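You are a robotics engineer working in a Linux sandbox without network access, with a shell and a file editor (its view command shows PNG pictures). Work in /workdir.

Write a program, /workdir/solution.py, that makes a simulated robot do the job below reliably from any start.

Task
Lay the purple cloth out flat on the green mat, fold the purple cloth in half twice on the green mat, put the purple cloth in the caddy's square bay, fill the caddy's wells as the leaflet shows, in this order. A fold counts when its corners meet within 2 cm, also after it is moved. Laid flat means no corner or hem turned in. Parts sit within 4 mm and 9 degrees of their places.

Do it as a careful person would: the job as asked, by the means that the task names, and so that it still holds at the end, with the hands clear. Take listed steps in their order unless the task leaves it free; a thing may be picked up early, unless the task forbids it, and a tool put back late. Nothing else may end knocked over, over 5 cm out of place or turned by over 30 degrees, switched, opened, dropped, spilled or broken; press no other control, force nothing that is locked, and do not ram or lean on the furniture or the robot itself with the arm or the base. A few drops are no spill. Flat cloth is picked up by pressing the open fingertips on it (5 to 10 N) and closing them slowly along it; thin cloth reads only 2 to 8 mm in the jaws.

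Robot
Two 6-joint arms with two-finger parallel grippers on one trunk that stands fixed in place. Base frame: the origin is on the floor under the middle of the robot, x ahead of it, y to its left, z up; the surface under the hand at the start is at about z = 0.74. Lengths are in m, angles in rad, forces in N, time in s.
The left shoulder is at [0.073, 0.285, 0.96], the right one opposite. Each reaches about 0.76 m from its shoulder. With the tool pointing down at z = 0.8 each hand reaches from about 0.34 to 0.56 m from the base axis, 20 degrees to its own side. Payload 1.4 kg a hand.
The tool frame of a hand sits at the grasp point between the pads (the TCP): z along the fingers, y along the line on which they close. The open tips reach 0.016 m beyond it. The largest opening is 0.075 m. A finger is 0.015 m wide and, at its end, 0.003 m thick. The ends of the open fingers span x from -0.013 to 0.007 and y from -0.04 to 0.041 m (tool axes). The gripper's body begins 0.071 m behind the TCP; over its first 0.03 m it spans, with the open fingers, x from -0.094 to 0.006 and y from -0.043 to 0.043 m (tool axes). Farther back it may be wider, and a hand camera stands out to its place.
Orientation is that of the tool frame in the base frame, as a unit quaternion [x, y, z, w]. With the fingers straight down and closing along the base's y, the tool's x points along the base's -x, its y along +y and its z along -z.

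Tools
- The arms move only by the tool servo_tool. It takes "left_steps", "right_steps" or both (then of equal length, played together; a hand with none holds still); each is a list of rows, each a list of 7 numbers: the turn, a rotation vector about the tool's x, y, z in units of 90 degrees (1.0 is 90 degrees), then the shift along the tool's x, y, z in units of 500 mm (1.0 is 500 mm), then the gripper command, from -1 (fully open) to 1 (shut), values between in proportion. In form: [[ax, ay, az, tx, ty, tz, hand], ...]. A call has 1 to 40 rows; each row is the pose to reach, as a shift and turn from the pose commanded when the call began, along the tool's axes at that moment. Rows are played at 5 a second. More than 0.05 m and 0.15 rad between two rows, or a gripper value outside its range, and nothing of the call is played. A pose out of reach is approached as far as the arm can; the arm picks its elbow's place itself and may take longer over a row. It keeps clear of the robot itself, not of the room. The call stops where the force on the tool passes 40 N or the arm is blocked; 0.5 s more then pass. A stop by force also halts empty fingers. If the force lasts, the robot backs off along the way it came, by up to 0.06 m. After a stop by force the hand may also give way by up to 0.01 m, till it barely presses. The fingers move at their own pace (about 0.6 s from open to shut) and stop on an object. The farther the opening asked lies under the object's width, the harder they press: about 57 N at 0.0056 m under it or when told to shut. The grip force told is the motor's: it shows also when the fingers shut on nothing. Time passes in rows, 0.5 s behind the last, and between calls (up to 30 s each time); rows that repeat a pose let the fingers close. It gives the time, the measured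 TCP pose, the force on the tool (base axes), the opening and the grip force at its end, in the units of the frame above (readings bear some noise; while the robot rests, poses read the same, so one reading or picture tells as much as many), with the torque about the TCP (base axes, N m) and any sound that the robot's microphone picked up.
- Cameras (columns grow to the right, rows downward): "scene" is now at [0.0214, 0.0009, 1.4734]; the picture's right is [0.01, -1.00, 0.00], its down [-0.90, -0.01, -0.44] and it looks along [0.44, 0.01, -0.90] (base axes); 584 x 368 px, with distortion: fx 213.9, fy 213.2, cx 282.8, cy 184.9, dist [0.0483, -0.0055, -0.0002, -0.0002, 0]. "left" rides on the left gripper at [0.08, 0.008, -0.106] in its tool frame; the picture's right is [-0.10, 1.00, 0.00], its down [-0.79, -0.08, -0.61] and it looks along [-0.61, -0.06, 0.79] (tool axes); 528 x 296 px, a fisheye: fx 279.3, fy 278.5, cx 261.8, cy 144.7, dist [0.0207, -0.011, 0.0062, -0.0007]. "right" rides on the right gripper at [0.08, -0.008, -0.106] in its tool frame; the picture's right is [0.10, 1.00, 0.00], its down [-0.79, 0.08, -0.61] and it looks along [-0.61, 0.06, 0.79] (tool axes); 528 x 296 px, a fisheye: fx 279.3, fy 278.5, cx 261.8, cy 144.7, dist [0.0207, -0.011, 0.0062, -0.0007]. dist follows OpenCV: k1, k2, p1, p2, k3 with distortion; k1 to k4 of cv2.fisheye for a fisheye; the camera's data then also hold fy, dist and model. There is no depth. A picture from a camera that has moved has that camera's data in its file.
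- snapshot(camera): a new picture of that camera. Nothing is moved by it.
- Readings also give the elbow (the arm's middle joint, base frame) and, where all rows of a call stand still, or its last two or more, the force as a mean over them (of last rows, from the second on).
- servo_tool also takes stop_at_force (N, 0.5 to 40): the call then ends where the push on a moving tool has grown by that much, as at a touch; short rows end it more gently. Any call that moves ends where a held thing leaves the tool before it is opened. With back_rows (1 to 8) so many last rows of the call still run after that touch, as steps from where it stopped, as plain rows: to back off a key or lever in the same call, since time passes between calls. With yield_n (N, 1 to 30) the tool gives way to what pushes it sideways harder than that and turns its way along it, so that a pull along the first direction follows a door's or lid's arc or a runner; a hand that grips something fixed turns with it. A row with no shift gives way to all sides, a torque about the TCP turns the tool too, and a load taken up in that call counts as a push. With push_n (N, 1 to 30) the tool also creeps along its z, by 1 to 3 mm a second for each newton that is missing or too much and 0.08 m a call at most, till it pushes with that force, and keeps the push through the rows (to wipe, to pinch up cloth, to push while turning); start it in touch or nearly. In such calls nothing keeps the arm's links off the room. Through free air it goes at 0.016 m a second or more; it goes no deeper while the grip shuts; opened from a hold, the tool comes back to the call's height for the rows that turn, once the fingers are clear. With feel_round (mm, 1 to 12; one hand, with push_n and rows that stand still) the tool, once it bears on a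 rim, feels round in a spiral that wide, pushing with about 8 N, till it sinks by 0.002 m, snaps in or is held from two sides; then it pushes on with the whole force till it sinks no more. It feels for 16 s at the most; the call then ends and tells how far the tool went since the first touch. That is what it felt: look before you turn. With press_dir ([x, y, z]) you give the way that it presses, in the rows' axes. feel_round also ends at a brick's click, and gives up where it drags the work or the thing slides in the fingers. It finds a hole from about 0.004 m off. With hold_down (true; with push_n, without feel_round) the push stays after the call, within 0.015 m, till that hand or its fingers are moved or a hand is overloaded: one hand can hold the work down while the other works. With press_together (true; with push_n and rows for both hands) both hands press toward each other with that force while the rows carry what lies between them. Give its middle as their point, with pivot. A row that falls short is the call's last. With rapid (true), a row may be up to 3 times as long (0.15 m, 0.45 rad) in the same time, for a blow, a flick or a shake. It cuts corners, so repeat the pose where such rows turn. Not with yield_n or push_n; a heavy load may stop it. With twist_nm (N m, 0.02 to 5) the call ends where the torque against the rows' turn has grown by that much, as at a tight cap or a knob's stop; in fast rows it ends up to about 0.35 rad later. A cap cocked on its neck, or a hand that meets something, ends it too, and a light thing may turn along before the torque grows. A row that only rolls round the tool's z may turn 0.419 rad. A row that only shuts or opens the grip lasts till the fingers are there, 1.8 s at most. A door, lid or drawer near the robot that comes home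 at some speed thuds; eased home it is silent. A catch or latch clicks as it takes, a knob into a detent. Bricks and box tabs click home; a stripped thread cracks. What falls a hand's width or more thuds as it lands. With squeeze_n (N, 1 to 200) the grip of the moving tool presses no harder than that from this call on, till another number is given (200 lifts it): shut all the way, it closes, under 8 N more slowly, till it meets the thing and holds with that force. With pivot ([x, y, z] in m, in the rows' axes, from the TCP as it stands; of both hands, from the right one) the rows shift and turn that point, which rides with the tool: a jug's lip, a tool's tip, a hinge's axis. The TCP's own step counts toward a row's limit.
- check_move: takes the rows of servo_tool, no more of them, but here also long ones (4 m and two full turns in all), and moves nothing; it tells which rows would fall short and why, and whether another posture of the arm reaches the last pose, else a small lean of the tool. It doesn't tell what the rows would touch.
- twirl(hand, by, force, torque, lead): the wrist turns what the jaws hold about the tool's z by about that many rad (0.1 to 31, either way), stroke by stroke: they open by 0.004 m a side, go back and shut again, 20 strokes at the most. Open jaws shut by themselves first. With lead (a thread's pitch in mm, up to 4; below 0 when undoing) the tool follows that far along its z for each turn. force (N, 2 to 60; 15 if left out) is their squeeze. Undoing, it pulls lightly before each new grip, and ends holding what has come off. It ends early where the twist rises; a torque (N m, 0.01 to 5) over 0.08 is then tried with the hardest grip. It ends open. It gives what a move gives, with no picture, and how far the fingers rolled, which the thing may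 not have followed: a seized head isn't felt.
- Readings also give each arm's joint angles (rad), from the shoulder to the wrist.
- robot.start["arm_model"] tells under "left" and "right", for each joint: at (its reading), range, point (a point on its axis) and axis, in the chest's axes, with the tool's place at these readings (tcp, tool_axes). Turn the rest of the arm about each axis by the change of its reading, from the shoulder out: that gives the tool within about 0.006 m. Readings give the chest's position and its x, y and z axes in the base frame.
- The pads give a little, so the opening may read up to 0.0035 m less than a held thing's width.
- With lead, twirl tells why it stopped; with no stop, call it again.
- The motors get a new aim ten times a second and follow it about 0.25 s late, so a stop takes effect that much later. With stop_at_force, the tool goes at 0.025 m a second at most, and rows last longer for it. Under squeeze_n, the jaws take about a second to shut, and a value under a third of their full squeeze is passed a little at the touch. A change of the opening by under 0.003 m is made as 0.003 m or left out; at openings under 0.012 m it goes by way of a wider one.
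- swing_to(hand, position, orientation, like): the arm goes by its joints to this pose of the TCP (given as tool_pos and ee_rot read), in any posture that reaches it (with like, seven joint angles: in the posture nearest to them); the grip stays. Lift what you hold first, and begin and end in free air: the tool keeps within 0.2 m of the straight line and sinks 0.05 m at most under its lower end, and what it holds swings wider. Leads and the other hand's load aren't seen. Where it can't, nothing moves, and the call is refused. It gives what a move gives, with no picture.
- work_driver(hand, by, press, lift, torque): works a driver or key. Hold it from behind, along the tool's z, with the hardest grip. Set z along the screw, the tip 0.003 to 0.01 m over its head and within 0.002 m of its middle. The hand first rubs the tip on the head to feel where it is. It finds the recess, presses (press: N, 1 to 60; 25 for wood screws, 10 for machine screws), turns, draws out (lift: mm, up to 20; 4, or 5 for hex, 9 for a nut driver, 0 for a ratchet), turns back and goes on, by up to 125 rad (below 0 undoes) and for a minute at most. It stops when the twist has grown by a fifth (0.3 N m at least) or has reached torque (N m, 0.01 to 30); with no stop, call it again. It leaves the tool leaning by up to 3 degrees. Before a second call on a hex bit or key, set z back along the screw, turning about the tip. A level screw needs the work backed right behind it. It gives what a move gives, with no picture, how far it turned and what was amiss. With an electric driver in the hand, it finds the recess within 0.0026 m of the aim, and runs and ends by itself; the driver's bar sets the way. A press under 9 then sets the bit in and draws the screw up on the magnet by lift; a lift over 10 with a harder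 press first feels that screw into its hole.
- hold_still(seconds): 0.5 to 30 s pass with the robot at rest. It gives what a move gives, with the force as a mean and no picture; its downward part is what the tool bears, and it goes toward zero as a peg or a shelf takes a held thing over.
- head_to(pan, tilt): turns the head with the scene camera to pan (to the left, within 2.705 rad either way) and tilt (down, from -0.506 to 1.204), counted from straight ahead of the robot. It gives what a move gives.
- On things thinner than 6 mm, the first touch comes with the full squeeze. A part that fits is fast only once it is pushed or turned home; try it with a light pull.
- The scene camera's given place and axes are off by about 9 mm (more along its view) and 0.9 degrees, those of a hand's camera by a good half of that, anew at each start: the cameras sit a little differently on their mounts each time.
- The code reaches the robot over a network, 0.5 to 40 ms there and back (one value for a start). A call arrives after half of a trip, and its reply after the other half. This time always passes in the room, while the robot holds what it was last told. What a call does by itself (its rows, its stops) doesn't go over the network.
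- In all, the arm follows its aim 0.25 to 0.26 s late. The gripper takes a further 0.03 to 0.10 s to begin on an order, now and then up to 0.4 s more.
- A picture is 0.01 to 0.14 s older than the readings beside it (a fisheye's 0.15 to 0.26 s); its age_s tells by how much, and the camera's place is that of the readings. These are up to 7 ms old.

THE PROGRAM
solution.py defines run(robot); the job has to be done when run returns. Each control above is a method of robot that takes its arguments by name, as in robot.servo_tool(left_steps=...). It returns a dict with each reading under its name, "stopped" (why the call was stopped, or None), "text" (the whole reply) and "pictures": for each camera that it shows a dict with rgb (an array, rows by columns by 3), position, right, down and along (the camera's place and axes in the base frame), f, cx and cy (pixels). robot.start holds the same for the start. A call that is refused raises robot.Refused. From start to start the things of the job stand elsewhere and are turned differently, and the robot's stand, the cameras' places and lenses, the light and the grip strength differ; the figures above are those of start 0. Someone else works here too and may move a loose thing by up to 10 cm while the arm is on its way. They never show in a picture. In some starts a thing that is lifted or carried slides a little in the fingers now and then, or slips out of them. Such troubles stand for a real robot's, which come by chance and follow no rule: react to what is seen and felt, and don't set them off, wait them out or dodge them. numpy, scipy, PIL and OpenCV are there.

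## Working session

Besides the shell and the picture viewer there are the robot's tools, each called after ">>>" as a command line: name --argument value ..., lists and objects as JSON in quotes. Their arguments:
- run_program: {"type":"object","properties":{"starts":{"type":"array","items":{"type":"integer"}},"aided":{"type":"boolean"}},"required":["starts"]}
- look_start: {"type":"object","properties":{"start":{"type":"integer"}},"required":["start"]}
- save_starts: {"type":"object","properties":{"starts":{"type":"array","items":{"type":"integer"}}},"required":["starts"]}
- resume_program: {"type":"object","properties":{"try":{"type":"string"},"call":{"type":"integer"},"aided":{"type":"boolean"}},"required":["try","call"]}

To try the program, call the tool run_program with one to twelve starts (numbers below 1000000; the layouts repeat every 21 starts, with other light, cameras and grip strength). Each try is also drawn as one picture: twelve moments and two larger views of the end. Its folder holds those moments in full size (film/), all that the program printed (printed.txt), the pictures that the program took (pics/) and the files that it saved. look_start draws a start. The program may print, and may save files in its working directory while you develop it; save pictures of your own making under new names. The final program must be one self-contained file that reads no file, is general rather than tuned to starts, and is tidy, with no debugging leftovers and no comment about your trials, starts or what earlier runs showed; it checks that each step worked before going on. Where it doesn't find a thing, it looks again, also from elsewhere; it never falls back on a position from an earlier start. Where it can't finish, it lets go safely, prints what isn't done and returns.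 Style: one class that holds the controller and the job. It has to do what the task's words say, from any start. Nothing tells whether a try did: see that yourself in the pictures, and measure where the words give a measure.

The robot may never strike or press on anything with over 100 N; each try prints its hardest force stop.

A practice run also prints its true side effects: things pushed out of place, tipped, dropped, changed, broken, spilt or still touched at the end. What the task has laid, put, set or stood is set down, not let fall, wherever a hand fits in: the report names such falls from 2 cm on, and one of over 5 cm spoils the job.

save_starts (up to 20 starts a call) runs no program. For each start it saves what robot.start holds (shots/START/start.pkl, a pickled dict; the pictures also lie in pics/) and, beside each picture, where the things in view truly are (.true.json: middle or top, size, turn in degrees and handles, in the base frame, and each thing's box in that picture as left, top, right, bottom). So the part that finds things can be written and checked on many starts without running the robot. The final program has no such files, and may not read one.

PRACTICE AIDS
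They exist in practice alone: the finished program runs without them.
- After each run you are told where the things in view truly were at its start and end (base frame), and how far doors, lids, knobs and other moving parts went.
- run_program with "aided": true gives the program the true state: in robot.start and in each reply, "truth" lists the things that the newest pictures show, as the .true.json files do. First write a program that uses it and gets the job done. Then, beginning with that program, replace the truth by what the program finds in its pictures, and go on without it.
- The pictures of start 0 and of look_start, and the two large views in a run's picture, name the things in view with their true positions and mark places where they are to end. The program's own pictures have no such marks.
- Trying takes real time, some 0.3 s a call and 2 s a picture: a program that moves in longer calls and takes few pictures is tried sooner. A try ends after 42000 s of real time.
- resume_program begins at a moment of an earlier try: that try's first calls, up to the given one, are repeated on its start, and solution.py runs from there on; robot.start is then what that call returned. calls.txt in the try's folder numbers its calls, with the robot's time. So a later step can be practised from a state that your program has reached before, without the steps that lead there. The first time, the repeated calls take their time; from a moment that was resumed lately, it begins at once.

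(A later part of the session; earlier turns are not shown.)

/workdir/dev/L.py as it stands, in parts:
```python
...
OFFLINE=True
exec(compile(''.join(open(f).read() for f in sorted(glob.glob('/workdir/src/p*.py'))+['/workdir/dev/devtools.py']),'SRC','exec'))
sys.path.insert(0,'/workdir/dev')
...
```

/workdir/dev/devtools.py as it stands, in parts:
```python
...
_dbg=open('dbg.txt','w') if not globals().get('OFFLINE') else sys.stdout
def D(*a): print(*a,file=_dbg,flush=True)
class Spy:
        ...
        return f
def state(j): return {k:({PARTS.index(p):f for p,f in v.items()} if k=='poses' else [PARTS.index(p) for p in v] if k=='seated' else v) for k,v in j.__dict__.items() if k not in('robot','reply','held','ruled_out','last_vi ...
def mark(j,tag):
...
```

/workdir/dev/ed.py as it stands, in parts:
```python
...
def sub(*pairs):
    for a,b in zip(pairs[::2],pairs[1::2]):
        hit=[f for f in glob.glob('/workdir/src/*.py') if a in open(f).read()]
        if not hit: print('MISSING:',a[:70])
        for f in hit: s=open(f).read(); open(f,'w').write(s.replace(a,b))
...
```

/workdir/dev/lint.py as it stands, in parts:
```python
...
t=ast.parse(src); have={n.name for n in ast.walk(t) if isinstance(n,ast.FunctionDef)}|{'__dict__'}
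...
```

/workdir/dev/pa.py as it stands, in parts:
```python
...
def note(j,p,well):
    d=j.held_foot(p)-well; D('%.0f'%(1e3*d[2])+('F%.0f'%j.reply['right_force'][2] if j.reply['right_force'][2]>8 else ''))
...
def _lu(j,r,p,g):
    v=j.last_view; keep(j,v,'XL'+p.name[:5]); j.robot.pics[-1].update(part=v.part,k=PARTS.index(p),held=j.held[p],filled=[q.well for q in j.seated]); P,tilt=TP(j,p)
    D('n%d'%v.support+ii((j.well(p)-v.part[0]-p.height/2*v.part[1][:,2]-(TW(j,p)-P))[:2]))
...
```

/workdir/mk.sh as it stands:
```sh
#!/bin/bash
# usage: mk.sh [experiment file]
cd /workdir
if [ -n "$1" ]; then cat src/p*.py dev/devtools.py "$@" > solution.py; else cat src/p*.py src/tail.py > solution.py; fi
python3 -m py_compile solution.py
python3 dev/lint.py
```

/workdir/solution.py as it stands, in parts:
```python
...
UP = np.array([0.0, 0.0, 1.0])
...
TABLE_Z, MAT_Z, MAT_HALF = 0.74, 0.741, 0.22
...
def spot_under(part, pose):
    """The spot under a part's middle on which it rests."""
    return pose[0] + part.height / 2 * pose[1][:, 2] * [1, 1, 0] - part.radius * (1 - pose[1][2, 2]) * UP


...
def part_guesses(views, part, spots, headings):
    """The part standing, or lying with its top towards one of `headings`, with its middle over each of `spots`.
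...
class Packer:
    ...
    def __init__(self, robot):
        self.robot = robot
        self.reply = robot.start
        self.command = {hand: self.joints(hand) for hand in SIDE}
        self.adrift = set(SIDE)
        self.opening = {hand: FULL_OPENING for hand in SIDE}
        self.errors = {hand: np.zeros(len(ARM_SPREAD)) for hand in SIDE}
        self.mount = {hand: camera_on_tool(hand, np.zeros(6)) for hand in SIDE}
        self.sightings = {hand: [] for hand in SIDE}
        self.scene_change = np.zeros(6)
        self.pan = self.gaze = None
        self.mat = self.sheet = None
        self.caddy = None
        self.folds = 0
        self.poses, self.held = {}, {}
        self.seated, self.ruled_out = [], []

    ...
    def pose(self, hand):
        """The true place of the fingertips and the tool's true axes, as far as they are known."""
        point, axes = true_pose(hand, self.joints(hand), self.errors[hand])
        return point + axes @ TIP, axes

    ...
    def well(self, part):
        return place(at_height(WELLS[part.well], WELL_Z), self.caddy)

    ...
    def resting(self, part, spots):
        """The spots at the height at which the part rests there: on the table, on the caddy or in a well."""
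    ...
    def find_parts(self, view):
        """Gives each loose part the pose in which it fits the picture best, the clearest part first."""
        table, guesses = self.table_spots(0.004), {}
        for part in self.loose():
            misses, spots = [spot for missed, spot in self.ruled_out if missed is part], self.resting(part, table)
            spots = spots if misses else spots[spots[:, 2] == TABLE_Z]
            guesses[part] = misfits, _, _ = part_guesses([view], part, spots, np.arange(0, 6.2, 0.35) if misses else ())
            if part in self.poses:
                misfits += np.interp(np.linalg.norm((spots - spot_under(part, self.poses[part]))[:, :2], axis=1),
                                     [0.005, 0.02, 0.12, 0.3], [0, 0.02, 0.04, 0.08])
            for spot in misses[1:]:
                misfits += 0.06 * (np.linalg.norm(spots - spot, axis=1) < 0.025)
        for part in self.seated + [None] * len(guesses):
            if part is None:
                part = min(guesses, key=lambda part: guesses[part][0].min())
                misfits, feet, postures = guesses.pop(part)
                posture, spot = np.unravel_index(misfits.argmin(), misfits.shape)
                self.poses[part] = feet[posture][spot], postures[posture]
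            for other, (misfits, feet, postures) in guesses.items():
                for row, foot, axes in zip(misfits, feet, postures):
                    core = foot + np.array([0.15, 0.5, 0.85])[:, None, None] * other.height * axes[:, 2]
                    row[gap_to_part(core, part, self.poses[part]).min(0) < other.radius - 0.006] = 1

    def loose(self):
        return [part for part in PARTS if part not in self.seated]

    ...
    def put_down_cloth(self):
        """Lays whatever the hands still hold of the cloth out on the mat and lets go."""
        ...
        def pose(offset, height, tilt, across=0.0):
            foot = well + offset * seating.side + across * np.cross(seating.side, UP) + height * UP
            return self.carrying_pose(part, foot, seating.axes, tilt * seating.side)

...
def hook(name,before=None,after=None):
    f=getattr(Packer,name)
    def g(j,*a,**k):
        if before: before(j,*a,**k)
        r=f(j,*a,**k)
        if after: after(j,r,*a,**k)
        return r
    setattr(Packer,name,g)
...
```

```bash
cd /workdir && cat src/p5_parts.py
```

```text
    # ---- Filling the wells -------------------------------------------------------------
    def plan_hold(self, part, foot, height, lean, play, dips=(0,)):
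        """The roomiest pose in which the right hand holds a part that stands at `foot`, and tilts it by one of `dips`."""
        opening, facing, options = 2 * (part.radius + play), bearing("right", foot), []
        moved = {part: (foot, np.eye(3))}
        for swivel, dip in product(np.arange(-1.8, 1.81, 0.15), dips):
            tip, axes = holding_pose(foot, height, facing + swivel, lean)
            q, margin = self.solve("right", (tip, axes))
            if margin > 0.1:
                tilt = turn(dip * np.cross(UP, axes[:, 1]))
                poses = [(tip, axes)] + [(foot + tilt @ (tip - foot) + lift, tilt @ axes)
                                         for lift in (0.012 * UP, 0.035 * UP + 0.008 * towards(facing))]
                fingers, body = np.min([self.clearance(pose, opening, moved) for pose in poses[:2]], 0)
                lacks = np.maximum([abs(swivel), 0.008 - fingers, 0.02 - body, 0.03 - gap_to_robot(poses[0]), 1.0 - q[2]], 0)
                cost = lacks @ [0.15, 60, 30, 30, 2]
                options.append((cost, poses, cost, dip))
        poses, cost, dip = self.choose("right", options, opening, moved, (0.002, 0.004))
        return SimpleNamespace(cost=cost, pose=poses[0], axes=poses[0][1], side=np.sign(dip) * poses[0][1][:, 1])

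    def plan_move(self, part):
        """How the right hand takes a loose part, and how it sets it into its well."""
        heights = [(0, 0.034), (0.2, 0.6 * part.height), (0.6, part.height - 0.005)][:1 if part.profile is TIN else 3]
        grips = sorted((extra + abs(lean - 0.2), height, lean) for extra, height in heights for lean in np.arange(0, 1.01, 0.1))
        least, best = np.inf, None
        for cost, height, lean in grips:
            if cost < least:
                with suppress(Trouble):
                    seating = self.plan_hold(part, self.well(part) + 0.003 * UP, height, lean, 0.004, (DIP, -DIP))
                    taking = self.plan_hold(part, self.poses[part][0], height, lean, 0.01)
                    if cost + taking.cost + seating.cost < least:
                        least, best = cost + taking.cost + seating.cost, (taking, seating)
        if best is None:
            raise Trouble(f"the hand has no way to move the {part.name}")
        return best

    def spot_part(self, part, views, within, headings, limit):
        """Looks for a loose part round its last place, and refines its pose. Tells whether it was found."""
        pose = self.poses[part]
        for half, step in ((within, 0.004), (0.004, 0.001)):
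            spot, steps = spot_under(part, pose), np.arange(-half, half + step / 2, step)
            spots = self.resting(part, grid((*spot[:2], 0), steps, steps, 0).reshape(-1, 3))
            misfits, feet, postures = part_guesses(views, part, spots, headings)
            posture, best = np.unravel_index(misfits.argmin(), misfits.shape)
            pose = feet[posture][best], postures[posture]
            headings = heading(pose[1][:, 2]) + np.arange(-0.2, 0.21, 0.05) if posture else ()
        D("\n#" + part.name[:5], "q%.0f" % (100 * misfits.min()) + "L" * bool(posture))
        found = misfits.min() < limit - 0.06 * bool(posture)
        if found:
            self.poses[part] = pose
            if np.linalg.norm(pose[0] - self.well(part)) < 0.004:
                self.seated.append(part)
            elif not posture:
                self.poses[part] = fit_part(views[-1], part, pose, [0.002] * 2 + [1e-4] * 4, 0.003)
        return found

    def inspect_part(self, part):
        """Looks at a loose part as the hand will come to it and, unless it plainly stands there, from above."""
        hand, (eye, lens), spot, views = "right", self.mount["right"], spot_under(part, self.poses[part]), []
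        self.rise(hand, z=0.875)
        if self.stands(part):
            with suppress(Trouble):
                axes = self.plan_move(part)[0].axes
                ray, offset = axes @ lens @ [0, -0.4, 1], axes @ (eye - TIP)
                tip = spot + ray * (0.865 + offset[2] - spot[2]) / ray[2] - offset
                tip[0] += max(SHOULDER_PLATE[1][0] + 0.02 - tip[0] - offset[0], 0) * (tip[1] + offset[1] > SHOULDER_PLATE[0][1])
                self.swing({hand: self.reach(hand, tip, axes)}, {hand: FULL_OPENING})
                views.append(self.look(hand))
                if self.spot_part(part, views, 0.016, (), 0.4):
                    return
        self.swing({hand: self.viewpoint(hand, spot, 0.27, 0.8 * np.sign(self.mat[2] - bearing(hand, spot)), 0.875, 0.25)},
                   {hand: FULL_OPENING})
        if not self.spot_part(part, views + [self.look(hand)], 0.056, np.arange(0, 6.2, 0.3), 0.56):
            self.ruled_out.append((part, spot))
            raise Trouble(f"the {part.name} is not where it was seen")

    def stands(self, part):
        return self.poses[part][1][2, 2] > 0.5

    def grasp_part(self, part, tip, axes, play=0.01):
        """Comes down round a part and shuts the fingers, which draws it to their middle."""
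        hand, (foot, posture), opening = "right", self.poses[part], 2 * (part.radius + play)
        self.follow({hand: [(at_height(tip, foot[2] + 0.115), axes)]}, openings={hand: opening}, adapt=True)
        self.touch_down({hand: (tip, axes)}, 0, foot[2] + max(part.height * posture[2, 2], part.radius) + 0.012 - tip[2])
        self.settle({hand: tip}, 0.0015, 2)
        self.grip({hand: 0.0}, squeeze_n=200)
        if not part.radius < self.width(hand) + 0.004 < 2 * part.radius + 0.01:
            self.grip({hand: opening})
            self.ruled_out.append((part, spot_under(part, self.poses[part])))
            raise Trouble(f"the fingers missed the {part.name}")
        tip, axes = self.pose(hand)
        axis = unit(posture[:, 2] @ axes * [1, 0, 1])
        self.held = {part: ((foot - tip) @ axes * [1, 0, 1], about_y(np.arctan2(axis[0], axis[2])))}

    def free_spots(self, part):
        """The spots on the table that leave most room round a part and are handy for the right arm."""
        spots = self.table_spots(0.025)
        gaps = [gap_to_part(spots, other, pose) for other, pose in self.poses.items() if other is not part]
        gaps += [gap_to_box(local(spots, self.caddy)[:, :2], -CADDY_HALF - [0.1, 0], CADDY_HALF),
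                 *(local(spots, self.mat)[:, :2] + [0.26, 0.72]).T]
        strain = np.abs(np.linalg.norm((spots - arm_base("right"))[:, :2], axis=1) - 0.38)
        return spots[np.argsort(strain - 4 * np.minimum(np.min(gaps, 0), 0.09))[:12]]

    def plan_aside(self, part):
        """The poses in which the hand takes a part and stands it on a free spot, or at least lays it there more handily."""
        (foot, posture), spots = self.poses[part], self.free_spots(part)
        slants = (0.2, 0.4, 0.6, 0.8) if self.stands(part) else (0.95, 1.05, 0.85, 1.15, 1.57, 1.35, 1.8, 2.0, 2.2)
        for play, share, slant, side in product((0.01, 0.004), (0.58, 0.85, 0.3), slants, (1, -1)):
            options, lean, opening, height = [], side * slant, 2 * (part.radius + play), max(share * part.height, 0.026)
            sideways = holding_pose(np.zeros(3), height, np.pi * (lean < 0), lean)
            with suppress(Trouble):
                first = (self.plan_hold(part, foot, height, lean, play).pose if self.stands(part) else
                         compose((foot + 0.002 * UP, lying_axes(heading(posture[:, 2]))), sideways))
                self.choose("right", [(0, [first, (first[0] + 0.06 * UP, first[1])])], opening, {part: (foot, posture)}, (0, 0.004))
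                for (cost, spot), swivel in product(enumerate(spots), np.arange(-3, 3.1, 0.3)):
                    angle = bearing("right", spot) + swivel
                    bed = spot + part.radius * UP + part.height / 2 * towards(angle), lying_axes(angle + np.pi)
                    pose = holding_pose(spot, height, angle, lean) if slant < 1.2 else compose(bed, sideways)
                    options.append((0.1 * cost + abs(swivel), [pose, (pose[0] + 0.08 * UP, pose[1])]))
                return first, self.choose("right", options, opening, {part: (foot - UP, posture)}, (0.01, 0.008))[0][0], play
        raise Trouble(f"the hand has no way to set the {part.name} aside")

    def set_aside(self, part):
        """Stands a part that has fallen over, or is in the way, on a free spot of the table."""
        first, last, play = self.plan_aside(part)
        self.swing({"right": self.reach("right", at_height(first[0], 0.88), first[1])})
        self.grasp_part(part, *first, play)
        self.carry_part(part, [(at_height(first[0], 0.87), first[1])])
        self.swing({"right": self.reach("right", at_height(last[0], 0.9), last[1])})
        self.carry_part(part, [(last[0] + 0.025 * UP, last[1])])
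        self.follow({"right": [(last[0] - 0.002 * UP, last[1])]}, 0.005)
        self.release_part(part)

    def held_foot(self, part):
        return compose(self.pose("right"), self.held[part])[0]

    def carrying_pose(self, part, foot, axes, tilt=np.zeros(3)):
        """The pose, with about these axes, that has the held part's foot at `foot` and its top tilted as given."""
        held = self.held[part]
        axes = turn(np.cross(axes @ held[1][:, 2], unit(UP + tilt))) @ axes
        return foot - axes @ held[0], axes

    def carrying_height(self, part, axes):
        """How high the held part's foot has to be for it and the hand to pass over all that is on the way to its well."""
        start, end = self.pose("right"), self.carrying_pose(part, at_height(self.well(part), self.held_foot(part)[2]), axes)
        for lift in np.arange(0.045, 0.12, 0.01):
            gaps = []
            for share in np.linspace(0, 1, 20):
                pose = nudged(between(start, end, share), np.r_[lift * UP, 0, 0, 0])
                foot, posture = compose(pose, self.held[part])
                gaps += self.clearance(pose, self.width("right"), {part: (foot - UP, posture)})
                gaps += [gap_to_part(foot + part.radius * np.array([towards(angle) for angle in range(19)]), other, there).min()
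                         for other, there in self.poses.items() if other is not part]
            if min(gaps) > 0.014:
                break
        return self.held_foot(part)[2] + lift

    def carry_part(self, part, route):
        done = self.follow({"right": route}, 0.015, adapt=True)
        if not done:
            self.reply = self.robot.hold_still(seconds=1.0)
        if self.width("right") < 0.008:
            self.poses[part] = self.resting(part, self.held_foot(part)[None])[0], np.eye(3)
            self.held = {}
            self.ruled_out.append((part, self.pose("right")[0] + UP))
            raise Trouble(f"the {part.name} slipped out of the fingers")
        return done

    def release_part(self, part):
        tip, axes = self.pose("right")
        self.poses[part] = compose((tip, axes), self.held.pop(part))
        self.grip({"right": self.width("right") + 0.01})
        self.follow({"right": [(at_height(tip, self.poses[part][0][2] + part.height + 0.025), axes)]}, 0.015, adapt=True)

    def line_up(self, part, grasp):
        """Looks at the held part and its well together. Gives the well's place as the arm reckons it."""
        view = self.look("right", ("caddy",))
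        tool = view.tool[0] + view.tool[1] @ TIP, view.tool[1]
        for other in self.seated:
            if np.linalg.norm(self.well(other) - view.pose[0]) < np.linalg.norm(self.well(part) - view.pose[0]):
                view.hidden = np.maximum(view.hidden, part_mask(view, other, self.poses[other]))
        foot, axes = fit_part(view, part, compose(tool, grasp), [0.002, 0.001, 0.0004, 0.005, 0.005, 1e-4], 0.003)
        view.part = foot, axes
        self.last_view = view
        self.held[part] = tool[1].T @ (foot - tool[0]), tool[1].T @ axes
        return self.held_foot(part) + self.well(part) - foot

    def dip_part(self, part, well, seating):
        """Dips the tilted part's low edge into the well, which centres it, and rights it on the way down."""
        def pose(offset, height, tilt, across=0.0):
            foot = well + offset * seating.side + across * np.cross(seating.side, UP) + height * UP
            return self.carrying_pose(part, foot, seating.axes, tilt * seating.side)

        start = pose(-0.0015, 0.024 + DIP * part.radius, DIP)
        self.follow({"right": [start]}, 0.004)
        self.settle({"right": start[0]}, 0.001)
        spirals = [[(radius * np.sin(angle) * 0.7, radius * np.cos(angle)) for angle in np.arange(0, 7, 1.05)] + [(0, 0)]
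                   for radius in (0.005, 0.009)]
        for stage, enough in (([(-0.0015, 0.018, DIP), (0.0015, 0.014, DIP), (0.001, 0.009, DIP)], 0.0125),
                              ([(0, 0.005, 0), (0, -0.001, 0)], 0.007)):
            for stations in [stage] + [[(offset, *stage[-1][1:], across) for offset, across in spiral] for spiral in spirals]:
                self.follow({"right": [pose(*station) for station in stations]}, 0.003 if stations is stage else 0.005)
                self.note(part, well)
                if self.held_foot(part)[2] - well[2] < enough:
                    break
            else:
                return False
        return True

    def seat_part(self, part):
        """Sets a standing part into its well, or back where it stood if it will not go in."""
        taking, seating = self.plan_move(part)
        self.grasp_part(part, *taking.pose)
        (tip, axes), well, grasp, high = self.pose("right"), self.well(part), self.held[part], self.carrying_height(part, seating.axes)
        lifted = tip + (high - self.held_foot(part)[2]) * UP, axes
        route = [lifted, self.carrying_pose(part, at_height(well, high), seating.axes)]
        for across in (0, 0.004, -0.004, 0):
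            if not self.carry_part(part, route + [self.carrying_pose(part, well + 0.037 * UP, seating.axes, DIP * seating.side)]):
                break
            route, well = [], self.line_up(part, grasp)
            if self.dip_part(part, well + across * np.cross(seating.side, UP), seating):
                self.release_part(part)
                return
        self.rise("right", z=lifted[0][2])
        self.carry_part(part, [lifted, (tip + 0.03 * UP, axes)])
        self.follow({"right": [(tip, axes)]}, 0.005)
        self.release_part(part)
        self.measure_caddy()
        raise Trouble(f"the {part.name} did not go into its well")

    def check_well(self, part):
        """Makes sure that the part that was just let go stands on the floor of its well."""
        self.poses[part] = self.well(part), np.eye(3)
        self.spot_part(part, [self.look("right", ("caddy",))], 0.012, (), 0.56)
        if part not in self.seated:
            self.ruled_out.append((part, self.well(part) + UP))
            raise Trouble(f"the {part.name} does not stand in its well")

    def slide_caddy(self, shift):
        """Slides the caddy by the tin in its nearest well."""
        hand, tin, holds = "right", next(part for part in PARTS if part.well == 0), []
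        self.measure_caddy()
        for lean in np.arange(0, 1.01, 0.1):
            with suppress(Trouble):
                hold = self.plan_hold(tin, self.well(tin), 0.0375, lean, 0.006)
                holds.append((hold.cost + lean, [hold.pose, (hold.pose[0] + shift + 0.03 * unit(shift), hold.axes)]))
        tip, axes = self.choose(hand, holds, FULL_OPENING, room=(-1, -1))[0][0]
        self.hover({hand: (tip, axes)}, FULL_OPENING, rise=0.09)
        self.look(hand, ("caddy",))
        self.grasp_part(tin, tip, axes, 0.006)
        self.seated.remove(tin)
        for _ in range(18):
            left = (tip + shift - self.pose(hand)[0]) @ unit(shift)
            if left < 0.004 or np.linalg.norm(self.reply[hand + "_force"]) > 28 or self.width(hand) < tin.radius:
                break
            goal = tip + shift - max(left - 0.015, 0) * unit(shift) + 0.003 * UP
            self.play({hand: self.command[hand] + np.outer([0.3, 0.6, 0.9], self.solve(hand, (goal, axes))[0] - self.joints(hand))})
        self.play({hand: np.linspace(self.command[hand], self.joints(hand), 4)[1:]})
        self.caddy[:2] += (self.held_foot(tin) - self.well(tin))[:2]
        self.release_part(tin)
        self.measure_caddy()
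        self.hover({hand: (tip + shift, self.reach(hand, tip + shift, tool_axes(bearing(hand, tip), 0.2))[1])}, FULL_OPENING, rise=0.1)
        self.check_well(tin)

    def room_before_caddy(self):
        """How far the caddy can be drawn towards the robot, and the loose part that stops it."""
        front = outline(np.c_[CADDY_HALF * [[-1, -1.1], [-1, 1.1]], [0.75, 0.75]], 0.004, closed=False)[0]
        for room, part in product(np.arange(0, 0.12, 0.002), self.loose()):
            if gap_to_part(place(front - [room, 0, 0], self.caddy), part, self.poses[part]).min() < 0.01 + 0.15 * room:
                break
        return room, part

    def advance(self, part):
        """Takes the next step towards seating a part; a well at the arm's limit is first drawn nearer."""
        excess = distance("right", self.well(part)) - (0.62 if part.profile is TIN else 0.65)
        room, nearest = self.room_before_caddy()
        far = excess > 0.025 and any(other.well == 0 for other in self.seated)
        if far and room > excess - 0.015:
            self.slide_caddy(-min(room, excess) * towards(self.caddy[2]))
            return
        part = nearest if far else part
        self.inspect_part(part)
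        if part in self.seated:
            return
        if far or not self.stands(part):
            self.set_aside(part)
        else:
            self.seat_part(part)
            self.check_well(part)

    def fill_wells(self):
        """Seats the parts step by step as the leaflet shows; within a step, the one with the nearer well first."""
        tries, home = [], at_height(self.caddy, 0)
        while self.loose():
            self.survey_table()
            part = min(self.loose(), key=lambda part: (part.step, tries.count(part) // 3, distance("right", self.well(part))))
            if tries.count(part) > 11:
                raise Trouble(f"the {part.name} could not be put into its well")
            tries.append(part)
            try:
                self.advance(part)
            except Trouble as trouble:
                D(trouble)
        for _ in range(3):
            shift = home - at_height(self.caddy, 0)
            if np.linalg.norm(shift) > 0.035:
                self.slide_caddy(shift - 0.02 * unit(shift))
```

```bash
cd /workdir && sed -n '/^def cloth_shape/,/^def caddy_guess/p' src/p2_vis.py | head -220; grep -n "^def " src/p1_geo.py src/p2_vis.py | cut -d: -f3- | tr '\n' ' '; cat dev/ca.py dev/ed.py
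```

```text
def cloth_shape(view, frame, xs, ys, z):
    """The cloth's outline, area and corners within a patch of the table, or None."""
    points, step = grid(frame, xs, ys, z), xs[1] - xs[0]
    pixels = project(view, points)
    hidden = sample(view.hidden, pixels, 1) > 0
    hidden[[0, -1]] = hidden[:, [0, -1]] = True
    mask = ((sample(view.purple, pixels) > 0.5) & ~hidden).astype(np.uint8)
    contours = cv2.findContours(mask, cv2.RETR_EXTERNAL, cv2.CHAIN_APPROX_NONE)[0]
    contour = max(contours, key=cv2.contourArea, default=None)
    if contour is None or cv2.contourArea(contour) * step ** 2 < 0.0004:
        return None
    mask = cv2.drawContours(np.zeros(mask.shape, np.float32), [contour], -1, 1, -1)
    columns, rows = contour[:, 0].T
    disc = cv2.getStructuringElement(cv2.MORPH_ELLIPSE, (2 * round(0.016 / step) + 1,) * 2).astype(np.float32)
    share = cv2.filter2D(mask, -1, disc / disc.sum())[rows, columns]
    inside = cv2.filter2D(mask[..., None] * points, -1, disc / disc.sum())[rows, columns] / share[:, None]
    free = cv2.distanceTransform((~hidden).astype(np.uint8), cv2.DIST_L2, 3)[rows, columns] * step > 0.008
    edge, corners = points[rows, columns], []
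    for i in np.argsort(share):
        near = np.linalg.norm(edge - edge[i], axis=1) < 0.022
        if share[i] > 0.49:
            break
        if free[i] and share[i] <= share[near].min():
            corners.append(Corner(edge[i], unit(at_height(edge[i] - inside[i], 0)), share[i], view.pose[0]))
        free &= ~near
    return SimpleNamespace(edge=edge, corners=corners, area=mask.sum() * step ** 2,
                           middle=points[mask > 0].mean(0), view=view)


def hem_shadow(view, a, b):
    """How clearly a step in brightness, as at a hem that lies on top, runs over the cloth from a to b."""
    share, across = np.linspace(0.1, 0.9, 30)[:, None], unit(np.cross(UP, b - a))
    offsets = np.arange(-0.012, 0.013, 0.004)
    lines = np.array([a + share * (b - a) + (first + share * (last - first) + 4 * bow * share * (1 - share)) * across
                      for first in offsets for last in offsets for bow in offsets])
    pixels = [project(view, lines + offset * across) for offset in (-0.009, -0.003, 0.003, 0.009)]
    steps = np.diff([np.log(sample(view.value, spot) + 0.02) for spot in pixels], axis=0)
    step = np.clip((steps[1] - (steps[0] + steps[2]) / 2) / 0.12, -1, 1)
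    inside = cv2.erode(view.purple, np.ones((3, 3), np.uint8))
    return np.abs((step * sample(inside, pixels[0]) * sample(inside, pixels[3])).mean(1)).max()


def cloth_near(view, point, half=0.08):
    steps = np.arange(-half, half, 0.001)
    shape = cloth_shape(view, (point[0], point[1], 0), steps, steps, point[2])
    if shape is None:
        raise Trouble("the cloth is not where it was expected")
    return shape


def corner_near(view, point, outward, within=0.035):
    """The cloth's corner that points `outward` close to `point`."""
    costs = [(np.linalg.norm(corner.point - point) + 0.3 * corner.share, corner)
             for corner in cloth_near(view, point).corners
             if corner.outward @ outward > 0.6 and np.linalg.norm(corner.point - point) < within]
    if not costs:
        raise Trouble("a corner of the cloth is not where it was expected")
    return min(costs, key=lambda entry: entry[0])[1]


def outer_corner(view, point, facing, side):
    """The near corner, on this side, of a box round all the layers that end close to `point`."""
    edge = local(cloth_near(view, point, 0.04).edge, (0, 0, facing))
    return place([np.percentile(edge[:, 0], 5), np.percentile(edge[:, 1], 50 + 45 * side), point[2]], (0, 0, facing))


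def corner_at(corner, z):
    """The corner moved along its line of sight to another height."""
    ray = corner.point - corner.eye
    return corner._replace(point=corner.eye + ray * (z - corner.eye[2]) / ray[2])


def cloth_box(shape, yaw):
    """The smallest box round the cloth: its frame, its sides, and the cloth's own corners in it.

    The corners come in the order near right, near left, far left, far right.
    """
    turned = np.radians(cv2.minAreaRect(shape.edge[:, :2].astype(np.float32))[2])
    yaw += wrap(turned - yaw, np.pi / 2)
    edge = local(shape.edge, (0, 0, yaw))
    frame = np.r_[place((edge.min(0) + edge.max(0)) / 2, (0, 0, yaw))[:2], yaw]
    corners = shape.edge[(edge[:, :2] @ [[-1, -1, 1, 1], [-1, 1, 1, -1]]).argmax(0)]
    return frame, np.ptp(edge[:, :2], axis=0), corners


def caddy_guess(view, mat):
def turn(vector): def turn_of(matrix): def about_x(angle): def about_y(angle): def about_z(angle): def unit(vector): def wrap(angle, period=2 * np.pi): def heading(vector): def towards(angle): def at_height(point, z): def place(points, frame): def local(points, frame): def hem_frame(corners): def hem_spot(hand, offset, facing): def towing_track(start, trailing, end, oversteer): def tool_axes(facing, lean=0.0, roll=0.0): def jaw_axes(closing, tilt=0.0, lean=0.0, flipped=False): def holding_pose(foot, height, facing, lean): def between(start, end, share): def stride(start, end, length, angle): def gap_to_robot(pose): def arm_base(hand): def bearing(hand, point): def distance(hand, point): def better_flipped(hand, *stations): def forward(hand, q): def inverse(hand, pose): def true_pose(hand, q, errors, slopes=False): def camera_on_tool(hand, shift): def compose(outer, inner): def nudged(pose, change): def outline(corners, step, closed=True, trim=0.0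): def hand_points(opening): def gap_to_box(points, low, high): def gap_to_part(points, part, pose): def lying_axes(angle): def spot_under(part, pose): def arm_points(hand, q): def half_level(core, strength): def make_view(picture): def project(view, points, pose=None): def rays(view, pixels): def on_plane(view, pixels, z): def sample(image, pixels, outside=0): def grid(frame, xs, ys, z): def image_normals(view, points, directions, pose=None): def find_edges(view, pixels, normals, reach, kind): def match_edges(view, edges, reach, pose=None): def mat_edges(frame): def caddy_edges(frame, eye, seated=()): def finger_edges(opening): def hand_mask(view, mount, opening): def fit_edges(view, pose_for, edges_for, spread, reaches, blur=0.4, start=0.0): def search_edges(view, pose_for, edges_for, spread, reaches, rings): def cloth_shape(view, frame, xs, ys, z): def hem_shadow(view, a, b): def cloth_near(view, point, half=0.08): def corner_near(view, point, outward, within=0.035): def outer_corner(view, point, facing, side): def corner_at(corner, z): def cloth_box(shape, yaw): def caddy_guess(view, mat): def part_radius(part, share): def edge_field(view, blur): def part_misfit(view, part, feet, axis): def part_guesses(views, part, spots, headings): def part_mask(view, part, pose): def part_edges(part, eye): def fit_part(view, part, pose, spread, reach=0.005): def TT(j): return mine(j,j.robot.truth['purple cloth']['own_corners'])
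def gaps(j,tag=''):
    P=np.round(local(TT(j),j.mat)*1e3).astype(int)[:,:2]; f=lambda v:'%d/%d'%tuple(v)
    D(tag+('A%s B%s'%(f(P[0]-P[3]),f(P[1]-P[2])) if j.folds==1 else 'A%s B%s D%s M%d'%(f(P[0]-P[2]),f(P[1]-P[2]),f(P[3]-P[2]),round(cdist(P,P).max()))))
def _sc(j,s):
    keep(j,s.view,'Xc%d'%j.folds); n=j.robot.n; pickle.dump(state(j),open(f'state_{n}.pkl','wb')); z=cloth_box(s,j.mat[2])[1]; c=j.robot.truth['purple cloth']; T=TT(j)
    if c['lies_open']>.6: D('@%d'%n,'open',c['lies_open'],'s%.0f'%(1e3*np.linalg.norm(T-np.roll(T,1,0),axis=1).min())+('' if j.lies_flat(s) else ' NOTFLAT'))
    elif j.folds: gaps(j,'@%d '%n+('' if j.looks_folded(s) else 'ODD%s%.2f '%(ii(z),s.area/z.prod())))
hook('survey_cloth',after=_sc)

def begin(j):
    j.park(); j.find_mat(); true_mat(j); TC(j)
    for h in SIDE: j.calibrate(h); j.park(h)
    j.survey_table(); j.sheet=j.best_place([.15,.15],j.sheet_strains)
def bayshot(j):
    h='right'; j.rise(h); j.swing({h:j.viewpoint(h,place([.02,.061,.76],j.caddy),.3)},{h:FULL_OPENING}); keep(j,j.look(h),'XBay')
    D('C'+ii(local(TT(j)[2],j.caddy)[:2]-BAY_MIDDLE),'top',j.robot.truth['purple cloth']['top_z'])
import glob
def sub(*pairs):
    for a,b in zip(pairs[::2],pairs[1::2]):
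        hit=[f for f in glob.glob('/workdir/src/*.py') if a in open(f).read()]
        if not hit: print('MISSING:',a[:70])
        for f in hit: s=open(f).read(); open(f,'w').write(s.replace(a,b))
def cut(a,z,b):
    hit=[f for f in glob.glob('/workdir/src/*.py') if a in open(f).read()]
    assert len(hit)==1,(a,hit); s=open(hit[0]).read(); i=s.index(a); k=s.index(z,i+1) if z else len(s)
    open(hit[0],'w').write(s[:i]+b+s[k:])
import re
def swap(name,new):
    for p in glob.glob('/workdir/src/*.py'):
        s=open(p).read(); m=re.search(r'^    def %s\(.*?(?=\n    def |\n    @|\n    # ----|\Z)'%name,s,re.S|re.M)
        if m: open(p,'w').write(s[:m.start()]+new+s[m.end()+(0 if new else 1):]); return
    print('MISSING',name)
```

```bash
cd /workdir && cat dev/pa.py dev/lint.py; sed -n '/^def towing_track/,/^def holding_pose/p;/^def better_flipped/,/^def forward/p;/^def hem_frame/,/^def towing_track/p' src/p1_geo.py; cat dev/t65.py dev/t59.py | head -60
```

```text
def TP(j,p): 
    t=j.robot.truth[p.name]; return at_height(mine(j,t['centre']),t['foot_top_z'][0]),t['tilt']
def TC(j):
    c=j.robot.truth["caddy's square bay"]
    if not hasattr(j,'c0'): j.c0=c['yaw']
    f=np.r_[mine(j,c['top'])[:2],j.mat[2]+np.radians(c['yaw']-j.c0)]; return np.r_[place([0,-.061,0],f)[:2],f[2]]
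def TW(j,p): return place(at_height(WELLS[p.well],WELL_Z),TC(j))
def ii(v): return '(%s)'%' '.join('%.0f'%(1e3*x) for x in v)
def note(j,p,well):
    d=j.held_foot(p)-well; D('%.0f'%(1e3*d[2])+('F%.0f'%j.reply['right_force'][2] if j.reply['right_force'][2]>8 else ''))
Packer.note=note
hook('measure_caddy',after=lambda j,r: D('cad'+ii(j.caddy-TC(j))))
hook('grasp_part',after=lambda j,r,p,t,a,*x: D('l%.1f h%.0f'%(np.arccos(-a[2,2]),1e3*(j.pose('right')[0][2]-.74))))
def _lu(j,r,p,g):
    v=j.last_view; keep(j,v,'XL'+p.name[:5]); j.robot.pics[-1].update(part=v.part,k=PARTS.index(p),held=j.held[p],filled=[q.well for q in j.seated]); P,tilt=TP(j,p)
    D('n%d'%v.support+ii((j.well(p)-v.part[0]-p.height/2*v.part[1][:,2]-(TW(j,p)-P))[:2]))
hook('line_up',after=_lu)
_last={}
def _sv(j,v):
    keep(j,v,'XS')
    for q in PARTS:
        if q not in j.seated:
            P,t=TP(j,q); P[2]=.74; f=j.poses[q]
            if np.linalg.norm(P-_last.get(q,P))>.004: D('MOVED',q.name[:5],ii((P-_last[q])[:2]),t)
            _last[q]=P
            if np.linalg.norm(P-spot_under(q,f))>.025 or (t>45)!=(f[1][2,2]<.5): D('WRONG',q.name[:5],ii((spot_under(q,f)-P)[:2]),'L' if f[1][2,2]<.5 else 'U')
    c=TC(j)
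    if np.abs(c-_last.get('c',c)).max()>.01: D('CADDY',ii(local(at_height(c,0),_last['c'])[:2]),'%.0fdeg'%np.degrees(c[2]-_last['c'][2]))
    _last['c']=c
hook('survey_table',after=_sv)
hook('slide_caddy',before=lambda j,s: D('\n#slide',ii(s[:2])))
hook('set_aside',before=lambda j,p: D('aside'))
_cw=Packer.check_well
def cw(j,p):
    try: _cw(j,p)
    finally: P,t=TP(j,p); D('OK' if t<5 and P[2]<.749 else 'BAD %s %d'%(ii(P-TW(j,p)),t))
Packer.check_well=cw
import ast,builtins,dis,re,sys
src=open('/workdir/solution.py').read(); code=compile(src,'s','exec')
names={i.argval for i in dis.get_instructions(code) if i.opname in('STORE_NAME','STORE_GLOBAL')}|set(dir(builtins))
def walk(c):
    for i in dis.get_instructions(c):
        if i.opname=='LOAD_GLOBAL' and i.argval not in names: print('UNDEFINED',i.argval,c.co_name)
    for k in c.co_consts:
        if hasattr(k,'co_code'): walk(k)
walk(code)
t=ast.parse(src); have={n.name for n in ast.walk(t) if isinstance(n,ast.FunctionDef)}|{'__dict__'}
A=[n for n in ast.walk(t) if isinstance(n,ast.Attribute) and isinstance(n.value,ast.Name) and n.value.id in('self','j')]
have|={n.attr for n in A if isinstance(n.ctx,ast.Store)}
for n in A:
    if n.attr not in have: print('NO ATTR',n.attr,n.lineno)
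def hem_frame(corners):
    """The frame at the middle of a hem, with y from its right to its left corner."""
    return np.r_[(corners["left"] + corners["right"])[:2] / 2, heading(corners["left"] - corners["right"]) - np.pi / 2]


def hem_spot(hand, offset, facing):
    """The spot that lies at `offset` from a hem's corner, as seen from the hem's middle (x into the cloth)."""
    x, y, _ = offset @ about_z(facing)
    return np.array([x, y + SIDE[hand] * CLOTH_SIDE / 2, 0])


def towing_track(start, trailing, end, oversteer):
def towing_track(start, trailing, end, oversteer):
    """Stations (x, y, heading of the tail) for towing the folded cloth down the y axis so that it arrives straight."""
    head, track = at_height(start, 0), []
    tail = head + TOWED_LENGTH * towards(trailing)
    for y in np.linspace(start[1], end[1], 16)[1:]:
        most = 0.8 * abs(head[1] - y)
        head = np.array([np.clip(end[0] - oversteer * (tail[0] - end[0]), head[0] - most, head[0] + most), y, 0])
        tail = head + TOWED_LENGTH * unit(tail - head)
        track.append((head[0], y, heading(tail - head)))
    return track


def tool_axes(facing, lean=0.0, roll=0.0):
    """Fingers down, rolled about the vertical, then leaning their tips towards `facing`."""
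    return about_z(facing) @ about_y(-lean) @ about_z(roll) @ DOWN


def jaw_axes(closing, tilt=0.0, lean=0.0, flipped=False):
    """Fingers down and closing along the heading `closing`, their tips tilted that way and leaning across it."""
    return about_z(closing - np.pi / 2) @ about_x(tilt) @ about_y(-lean) @ about_z(np.pi * flipped) @ DOWN


def holding_pose(foot, height, facing, lean):
def better_flipped(hand, *stations):
    """Whether the hand rolls less over these (point, closing heading) pairs when it is turned half round."""
    rolls = np.unwrap([closing - np.pi / 2 - bearing(hand, point) for point, closing in stations])
    return abs(wrap((rolls.min() + rolls.max()) / 2)) > np.pi / 2


def forward(hand, q):
from t20 import *
np.set_printoptions(precision=2,suppress=True)
for s in range(21):
    j=world(s); st=j.best_place([.085,.155],j.strip_strains); h='left'; c=st[2]+np.pi/2; a=place([-.015,-.12,.745],st); b=place([-.018,.128,.745],st)
    fl=better_flipped(h,(a,c),(b,c)); o=[]; Q=[]
    for sh,z,t in ((0.31,0.118,-0.05),(0.55,0.134,-0.4),(0.8,0.1,-0.85),(0.97,0.052,-1.1),(1.04,0.018,-1.1)):
        P=a+sh*(b-a)+z*UP,jaw_axes(c,t,0,fl); R=j.reach(h,*P,give=.03); Q.append(j.solve(h,R)[0]); o.append('%.2f'%np.linalg.norm(turn_of(R[1]@P[1].T)))
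    print(s,int(fl),*o,Q[-1],'gap%.0f'%(1e3*gap_to_robot((R[0]-R[1]@TIP,R[1]))),'dR%.2f dL%.2f'%(distance('right',place([0,0,0],st)),distance('left',a)),'y%.0f'%(1e3*local(at_height(st,0),j.mat)[1]))
from t20 import *
import pickle
def plan(j,edge,closing,hand,show=False):
    bay=np.r_[place(at_height(BAY_MIDDLE+[STOW_ASIDE,0],0),j.caddy)[:2],j.caddy[2]]
    start=local(edge+STACK_BITE*towards(closing),bay)
    if hand=='left': track,heights=towing_track(start,closing-bay[2],[-0.07,0.225],0),((0.225,0.26),(0.76,0.768))
    else: track=towing_track(start,closing-bay[2],[0,STACK_BITE-0.078],0.5*(distance(hand,bay)<.6)); heights=(-0.055,-0.025,0.04,0.14,0.26),(0.77,0.786,0.8,0.8,0.772)
    on=[(place([x,y,np.interp(y,*heights)],bay),bay[2]+t,STACK_TILT+.1) for x,y,t in track]
    fl=better_flipped(hand,(edge,closing),on[-1][:2])
    if show:
        def ch(h,options,opening,*a,**k):
            for c,P in sorted(options,key=lambda o:o[0]):
                R=P[0][1]
                if abs(wrap(heading(R[:,1])-closing,np.pi))<.1 and round(np.arcsin(R[2,0])*20)%3==0:
                    C=np.array([j.clearance(p,opening)[1] for p in P]); m=np.array([j.solve(h,p)[1] for p in P]); print('lean %.2f margin %.2f@%d clear %.0f@%d'%(R[2,0],m.min(),m.argmin(),1e3*C.min(),C.argmin()))
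            raise Trouble()
        j.choose=ch; print('flip',fl,'d',distance(hand,edge),distance(hand,on[-1][0]))
    return j.plan_bite(hand,edge,closing,STACK_BITE,STACK_TILT,fl,on),on
if __name__=='__main__':
  if len(sys.argv)>1:
    j=Packer(Fake); restore(j,'/workdir/runs/119_start61/state_168.pkl')
    try: plan(j,place([-.04,-.285,.755],j.mat),j.mat[2]+np.pi/2-.05,'right',True)
    except Trouble: pass
  else:
   for s in range(21):
    j=world(s); st=j.best_place([.085,.155],j.strip_strains); edge=place([-.008,0,.755],st); closing=st[2]+np.pi/2; o=[]
    for _ in range(2):
        hand='right' if distance('right',edge)<.63 else 'left'
        try: P,on=plan(j,edge,closing,hand); R=P[0][1]; o.append('%s d%.2f l%.2f s%.2f'%(hand[0],distance(hand,edge),R[2,0],wrap(heading(R[:,1])-closing,np.pi)))
        except Trouble: o.append(hand[0]+' FAIL d%.2f'%distance(hand,edge)); break
        if hand=='right': o.append('e%.2f'%distance(hand,on[-1][0])); break
        closing=on[-1][1]; edge=on[-1][0]-STACK_BITE*towards(closing)
    print(s,*o,end=' | ')
```

```bash
cd /workdir && cat > dev/x.py <<'E'
from ed import *
sub('''        except Trouble as trouble:
            D(trouble)
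            self.put_down_cloth()''','''        except Trouble as trouble:
            print(f"Trying again, as {trouble}.")
            self.put_down_cloth()''',
'''            except Trouble as trouble:
                D(trouble)''','''            except Trouble as trouble:
                print(f"Trying again, as {trouble}.")''',
'''        D("\\n#" + part.name[:5], "q%.0f" % (100 * misfits.min()) + "L" * bool(posture))\n''','',
'''                self.note(part, well)\n''','',
'''        view.part = foot, axes
        self.last_view = view
''','',
'''        self.seated, self.ruled_out = [], []''','''        self.seated, self.lost = [], {}''',
'''            misses, spots = [spot for missed, spot in self.ruled_out if missed is part], self.resting(part, table)
            spots = spots if misses else spots[spots[:, 2] == TABLE_Z]
            guesses[part] = misfits, _, _ = part_guesses([view], part, spots, np.arange(0, 6.2, 0.35) if misses else ())''',
'''            spots, lost = self.resting(part, table), part in self.lost
            spots = spots if lost else spots[spots[:, 2] == TABLE_Z]
            guesses[part] = misfits, _, _ = part_guesses([view], part, spots, np.arange(0, 6.2, 0.35) if lost else ())''',
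'''            for spot in misses[1:]:''','''            for spot in self.lost.get(part, ()):''',
'''    def loose(self):''','''    def lose(self, part, *spots):
        """Notes that a part may now lie anywhere; if it was sought so before, also the spots where it is not."""
        self.lost[part] = self.lost[part] + spots if part in self.lost else ()

    def loose(self):''',
'self.ruled_out.append((part, spot))','self.lose(part, spot)',
'self.ruled_out.append((part, spot_under(part, self.poses[part])))','self.lose(part, spot_under(part, self.poses[part]))',
'self.ruled_out.append((part, self.pose("right")[0] + UP))','self.lose(part)',
'self.ruled_out.append((part, self.well(part) + UP))','self.lose(part)')
s=open('/workdir/dev/pa.py').read()
a=s.index('def note'); b=s.index("hook('measure_caddy'")
s=s[:a]+"hook('spot_part',after=lambda j,r,p,*a: D('\\n#'+p.name[:5],'' if r else 'NOTFOUND'))\n"+s[b:]
a=s.index('def _lu'); b=s.index("hook('line_up'")
s=s[:a]+"def _lu(j,r,p,g): D('n1()')\n"+s[b:]
open('/workdir/dev/pa.py','w').write(s)
s=open('/workdir/dev/devtools.py').read()
s=s.replace("def D(*a): print(*a,file=_dbg,flush=True)","import builtins\ndef D(*a): builtins.print(*a,file=_dbg,flush=True)\nif not globals().get('OFFLINE'): print=lambda t: D(t.replace('Trying again, as ','')[:-1])").replace("'ruled_out',","'ruled_out','lost',")
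open('/workdir/dev/devtools.py','w').write(s)
E
cd dev && python3 x.py && cd .. && ./mk.sh && grep -n "D(" solution.py; cat dev/t20.py | head -20; cd dev; python3 t65.py
```

```text
574:    share = cv2.filter2D(mask, -1, disc / disc.sum())[rows, columns]
575:    inside = cv2.filter2D(mask[..., None] * points, -1, disc / disc.sum())[rows, columns] / share[:, None]
from lay import *
class Fake: start={h+k:v for h in SIDE for k,v in (('_tool_pos',[.3,.3*SIDE[h],1.]),('_ee_rot',[0,1,0,0]))}
def world(s):
    try: T=truth(s); m=matof(s); assert all(p.name in T for p in PARTS)
    except Exception:
        try: T={**truth(s),**truth(s+21)}; m=matof(s+21)
        except Exception: pass
    j=Packer(Fake); j.mat=m; j.caddy=np.r_[place([.03,-.54,0],m)[:2],m[2]]
    j.poses={p:(at_height(T[p.name]['centre'],.74),np.eye(3)) for p in PARTS if p.name in T}; return j
if __name__=='__main__':
  for s in range(21):
    j=world(s); o=[]
    loose=dict(j.feet)
    for p in PARTS:
        w=j.well(p); j.feet[p]=w; best=None
        for lean in np.arange(0,1.4,.05):
            for h in ('right','left'):
              for sw in (0,.2,-.2,.4,-.4,.6,-.6,.9,-.9):
                for z in ([.028] if p.height<.05 else [.03,.5*p.height,.83*p.height]):
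                    R=tool_axes(bearing(h,w)+sw,lean); P=(w+z*UP+.008*R[:,2]*[1,1,0],R)
0 0 0.00 0.00 0.00 0.00 0.00 [-0.63  0.98  1.77  1.04  0.6  -0.74] gap41 dR0.60 dL0.40 y11
1 0 0.00 0.00 0.00 0.00 0.00 [-0.39  0.91  1.9   0.83  0.54 -0.56] gap58 dR0.53 dL0.43 y44
2 0 0.00 0.00 0.00 0.18 0.18 [-0.57  1.3   0.93  1.44  0.65 -0.73] gap165 dR0.69 dL0.42 y-44
3 0 0.00 0.10 0.28 0.46 0.50 [-0.52  1.38  0.63  1.24  0.66 -0.45] gap230 dR0.74 dL0.46 y-44
4 0 0.00 0.12 0.40 0.62 0.66 [-0.57  1.34  0.65  1.21  0.74 -0.53] gap234 dR0.76 dL0.42 y-44
5 0 0.00 0.00 0.00 0.00 0.00 [-0.71  1.16  1.37  1.35  0.66 -0.86] gap88 dR0.66 dL0.39 y-44
6 0 0.00 0.00 0.00 0.00 0.00 [-0.33  1.05  1.58  1.13  0.59 -0.71] gap104 dR0.53 dL0.42 y44
7 0 0.00 0.00 0.00 0.06 0.06 [-0.85  1.19  1.26  1.45  0.73 -0.94] gap102 dR0.70 dL0.36 y-44
8 0 0.00 0.00 0.18 0.38 0.40 [-0.79  1.23  0.97  1.42  0.81 -0.86] gap164 dR0.74 dL0.33 y-44
9 0 0.00 0.00 0.00 0.04 0.04 [-0.94  1.2   1.27  1.45  0.72 -0.93] gap100 dR0.73 dL0.36 y-33
10 0 0.00 0.00 0.18 0.36 0.36 [-0.67  1.34  0.77  1.46  0.72 -0.74] gap183 dR0.73 dL0.39 y-44
11 0 0.00 0.00 0.00 0.00 0.00 [-0.31  1.03  1.58  0.89  0.51 -0.4 ] gap131 dR0.57 dL0.49 y44
12 0 0.00 0.00 0.00 0.00 0.00 [-0.3   1.05  1.58  1.07  0.56 -0.63] gap113 dR0.53 dL0.44 y44
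13 0 0.00 0.00 0.00 0.00 0.00 [-0.28  0.89  1.91  0.62  0.49 -0.31] gap86 dR0.52 dL0.48 y44
14 0 0.00 0.00 0.08 0.26 0.28 [-0.63  1.31  0.88  1.4   0.67 -0.69] gap173 dR0.72 dL0.42 y-44
15 0 0.00 0.08 0.30 0.48 0.52 [-0.58  1.38  0.63  1.29  0.69 -0.52] gap222 dR0.75 dL0.44 y-44
16 0 0.00 0.00 0.00 0.00 0.00 [-0.41  1.01  1.66  0.98  0.54 -0.57] gap98 dR0.57 dL0.45 y44
17 0 0.00 0.04 0.32 0.50 0.54 [-0.67  1.35  0.66  1.35  0.74 -0.64] gap209 dR0.77 dL0.40 y-44
18 0 0.00 0.00 0.00 0.00 0.00 [-0.47  0.99  1.74  1.05  0.6  -0.73] gap64 dR0.55 dL0.40 y44
19 0 0.00 0.00 0.00 0.00 0.00 [-0.9   1.12  1.47  1.3   0.66 -0.86] gap70 dR0.70 dL0.38 y-33
20 0 0.00 0.00 0.00 0.00 0.00 [-0.38  0.92  1.85  0.74  0.51 -0.4 ] gap83 dR0.56 dL0.47 y44
```

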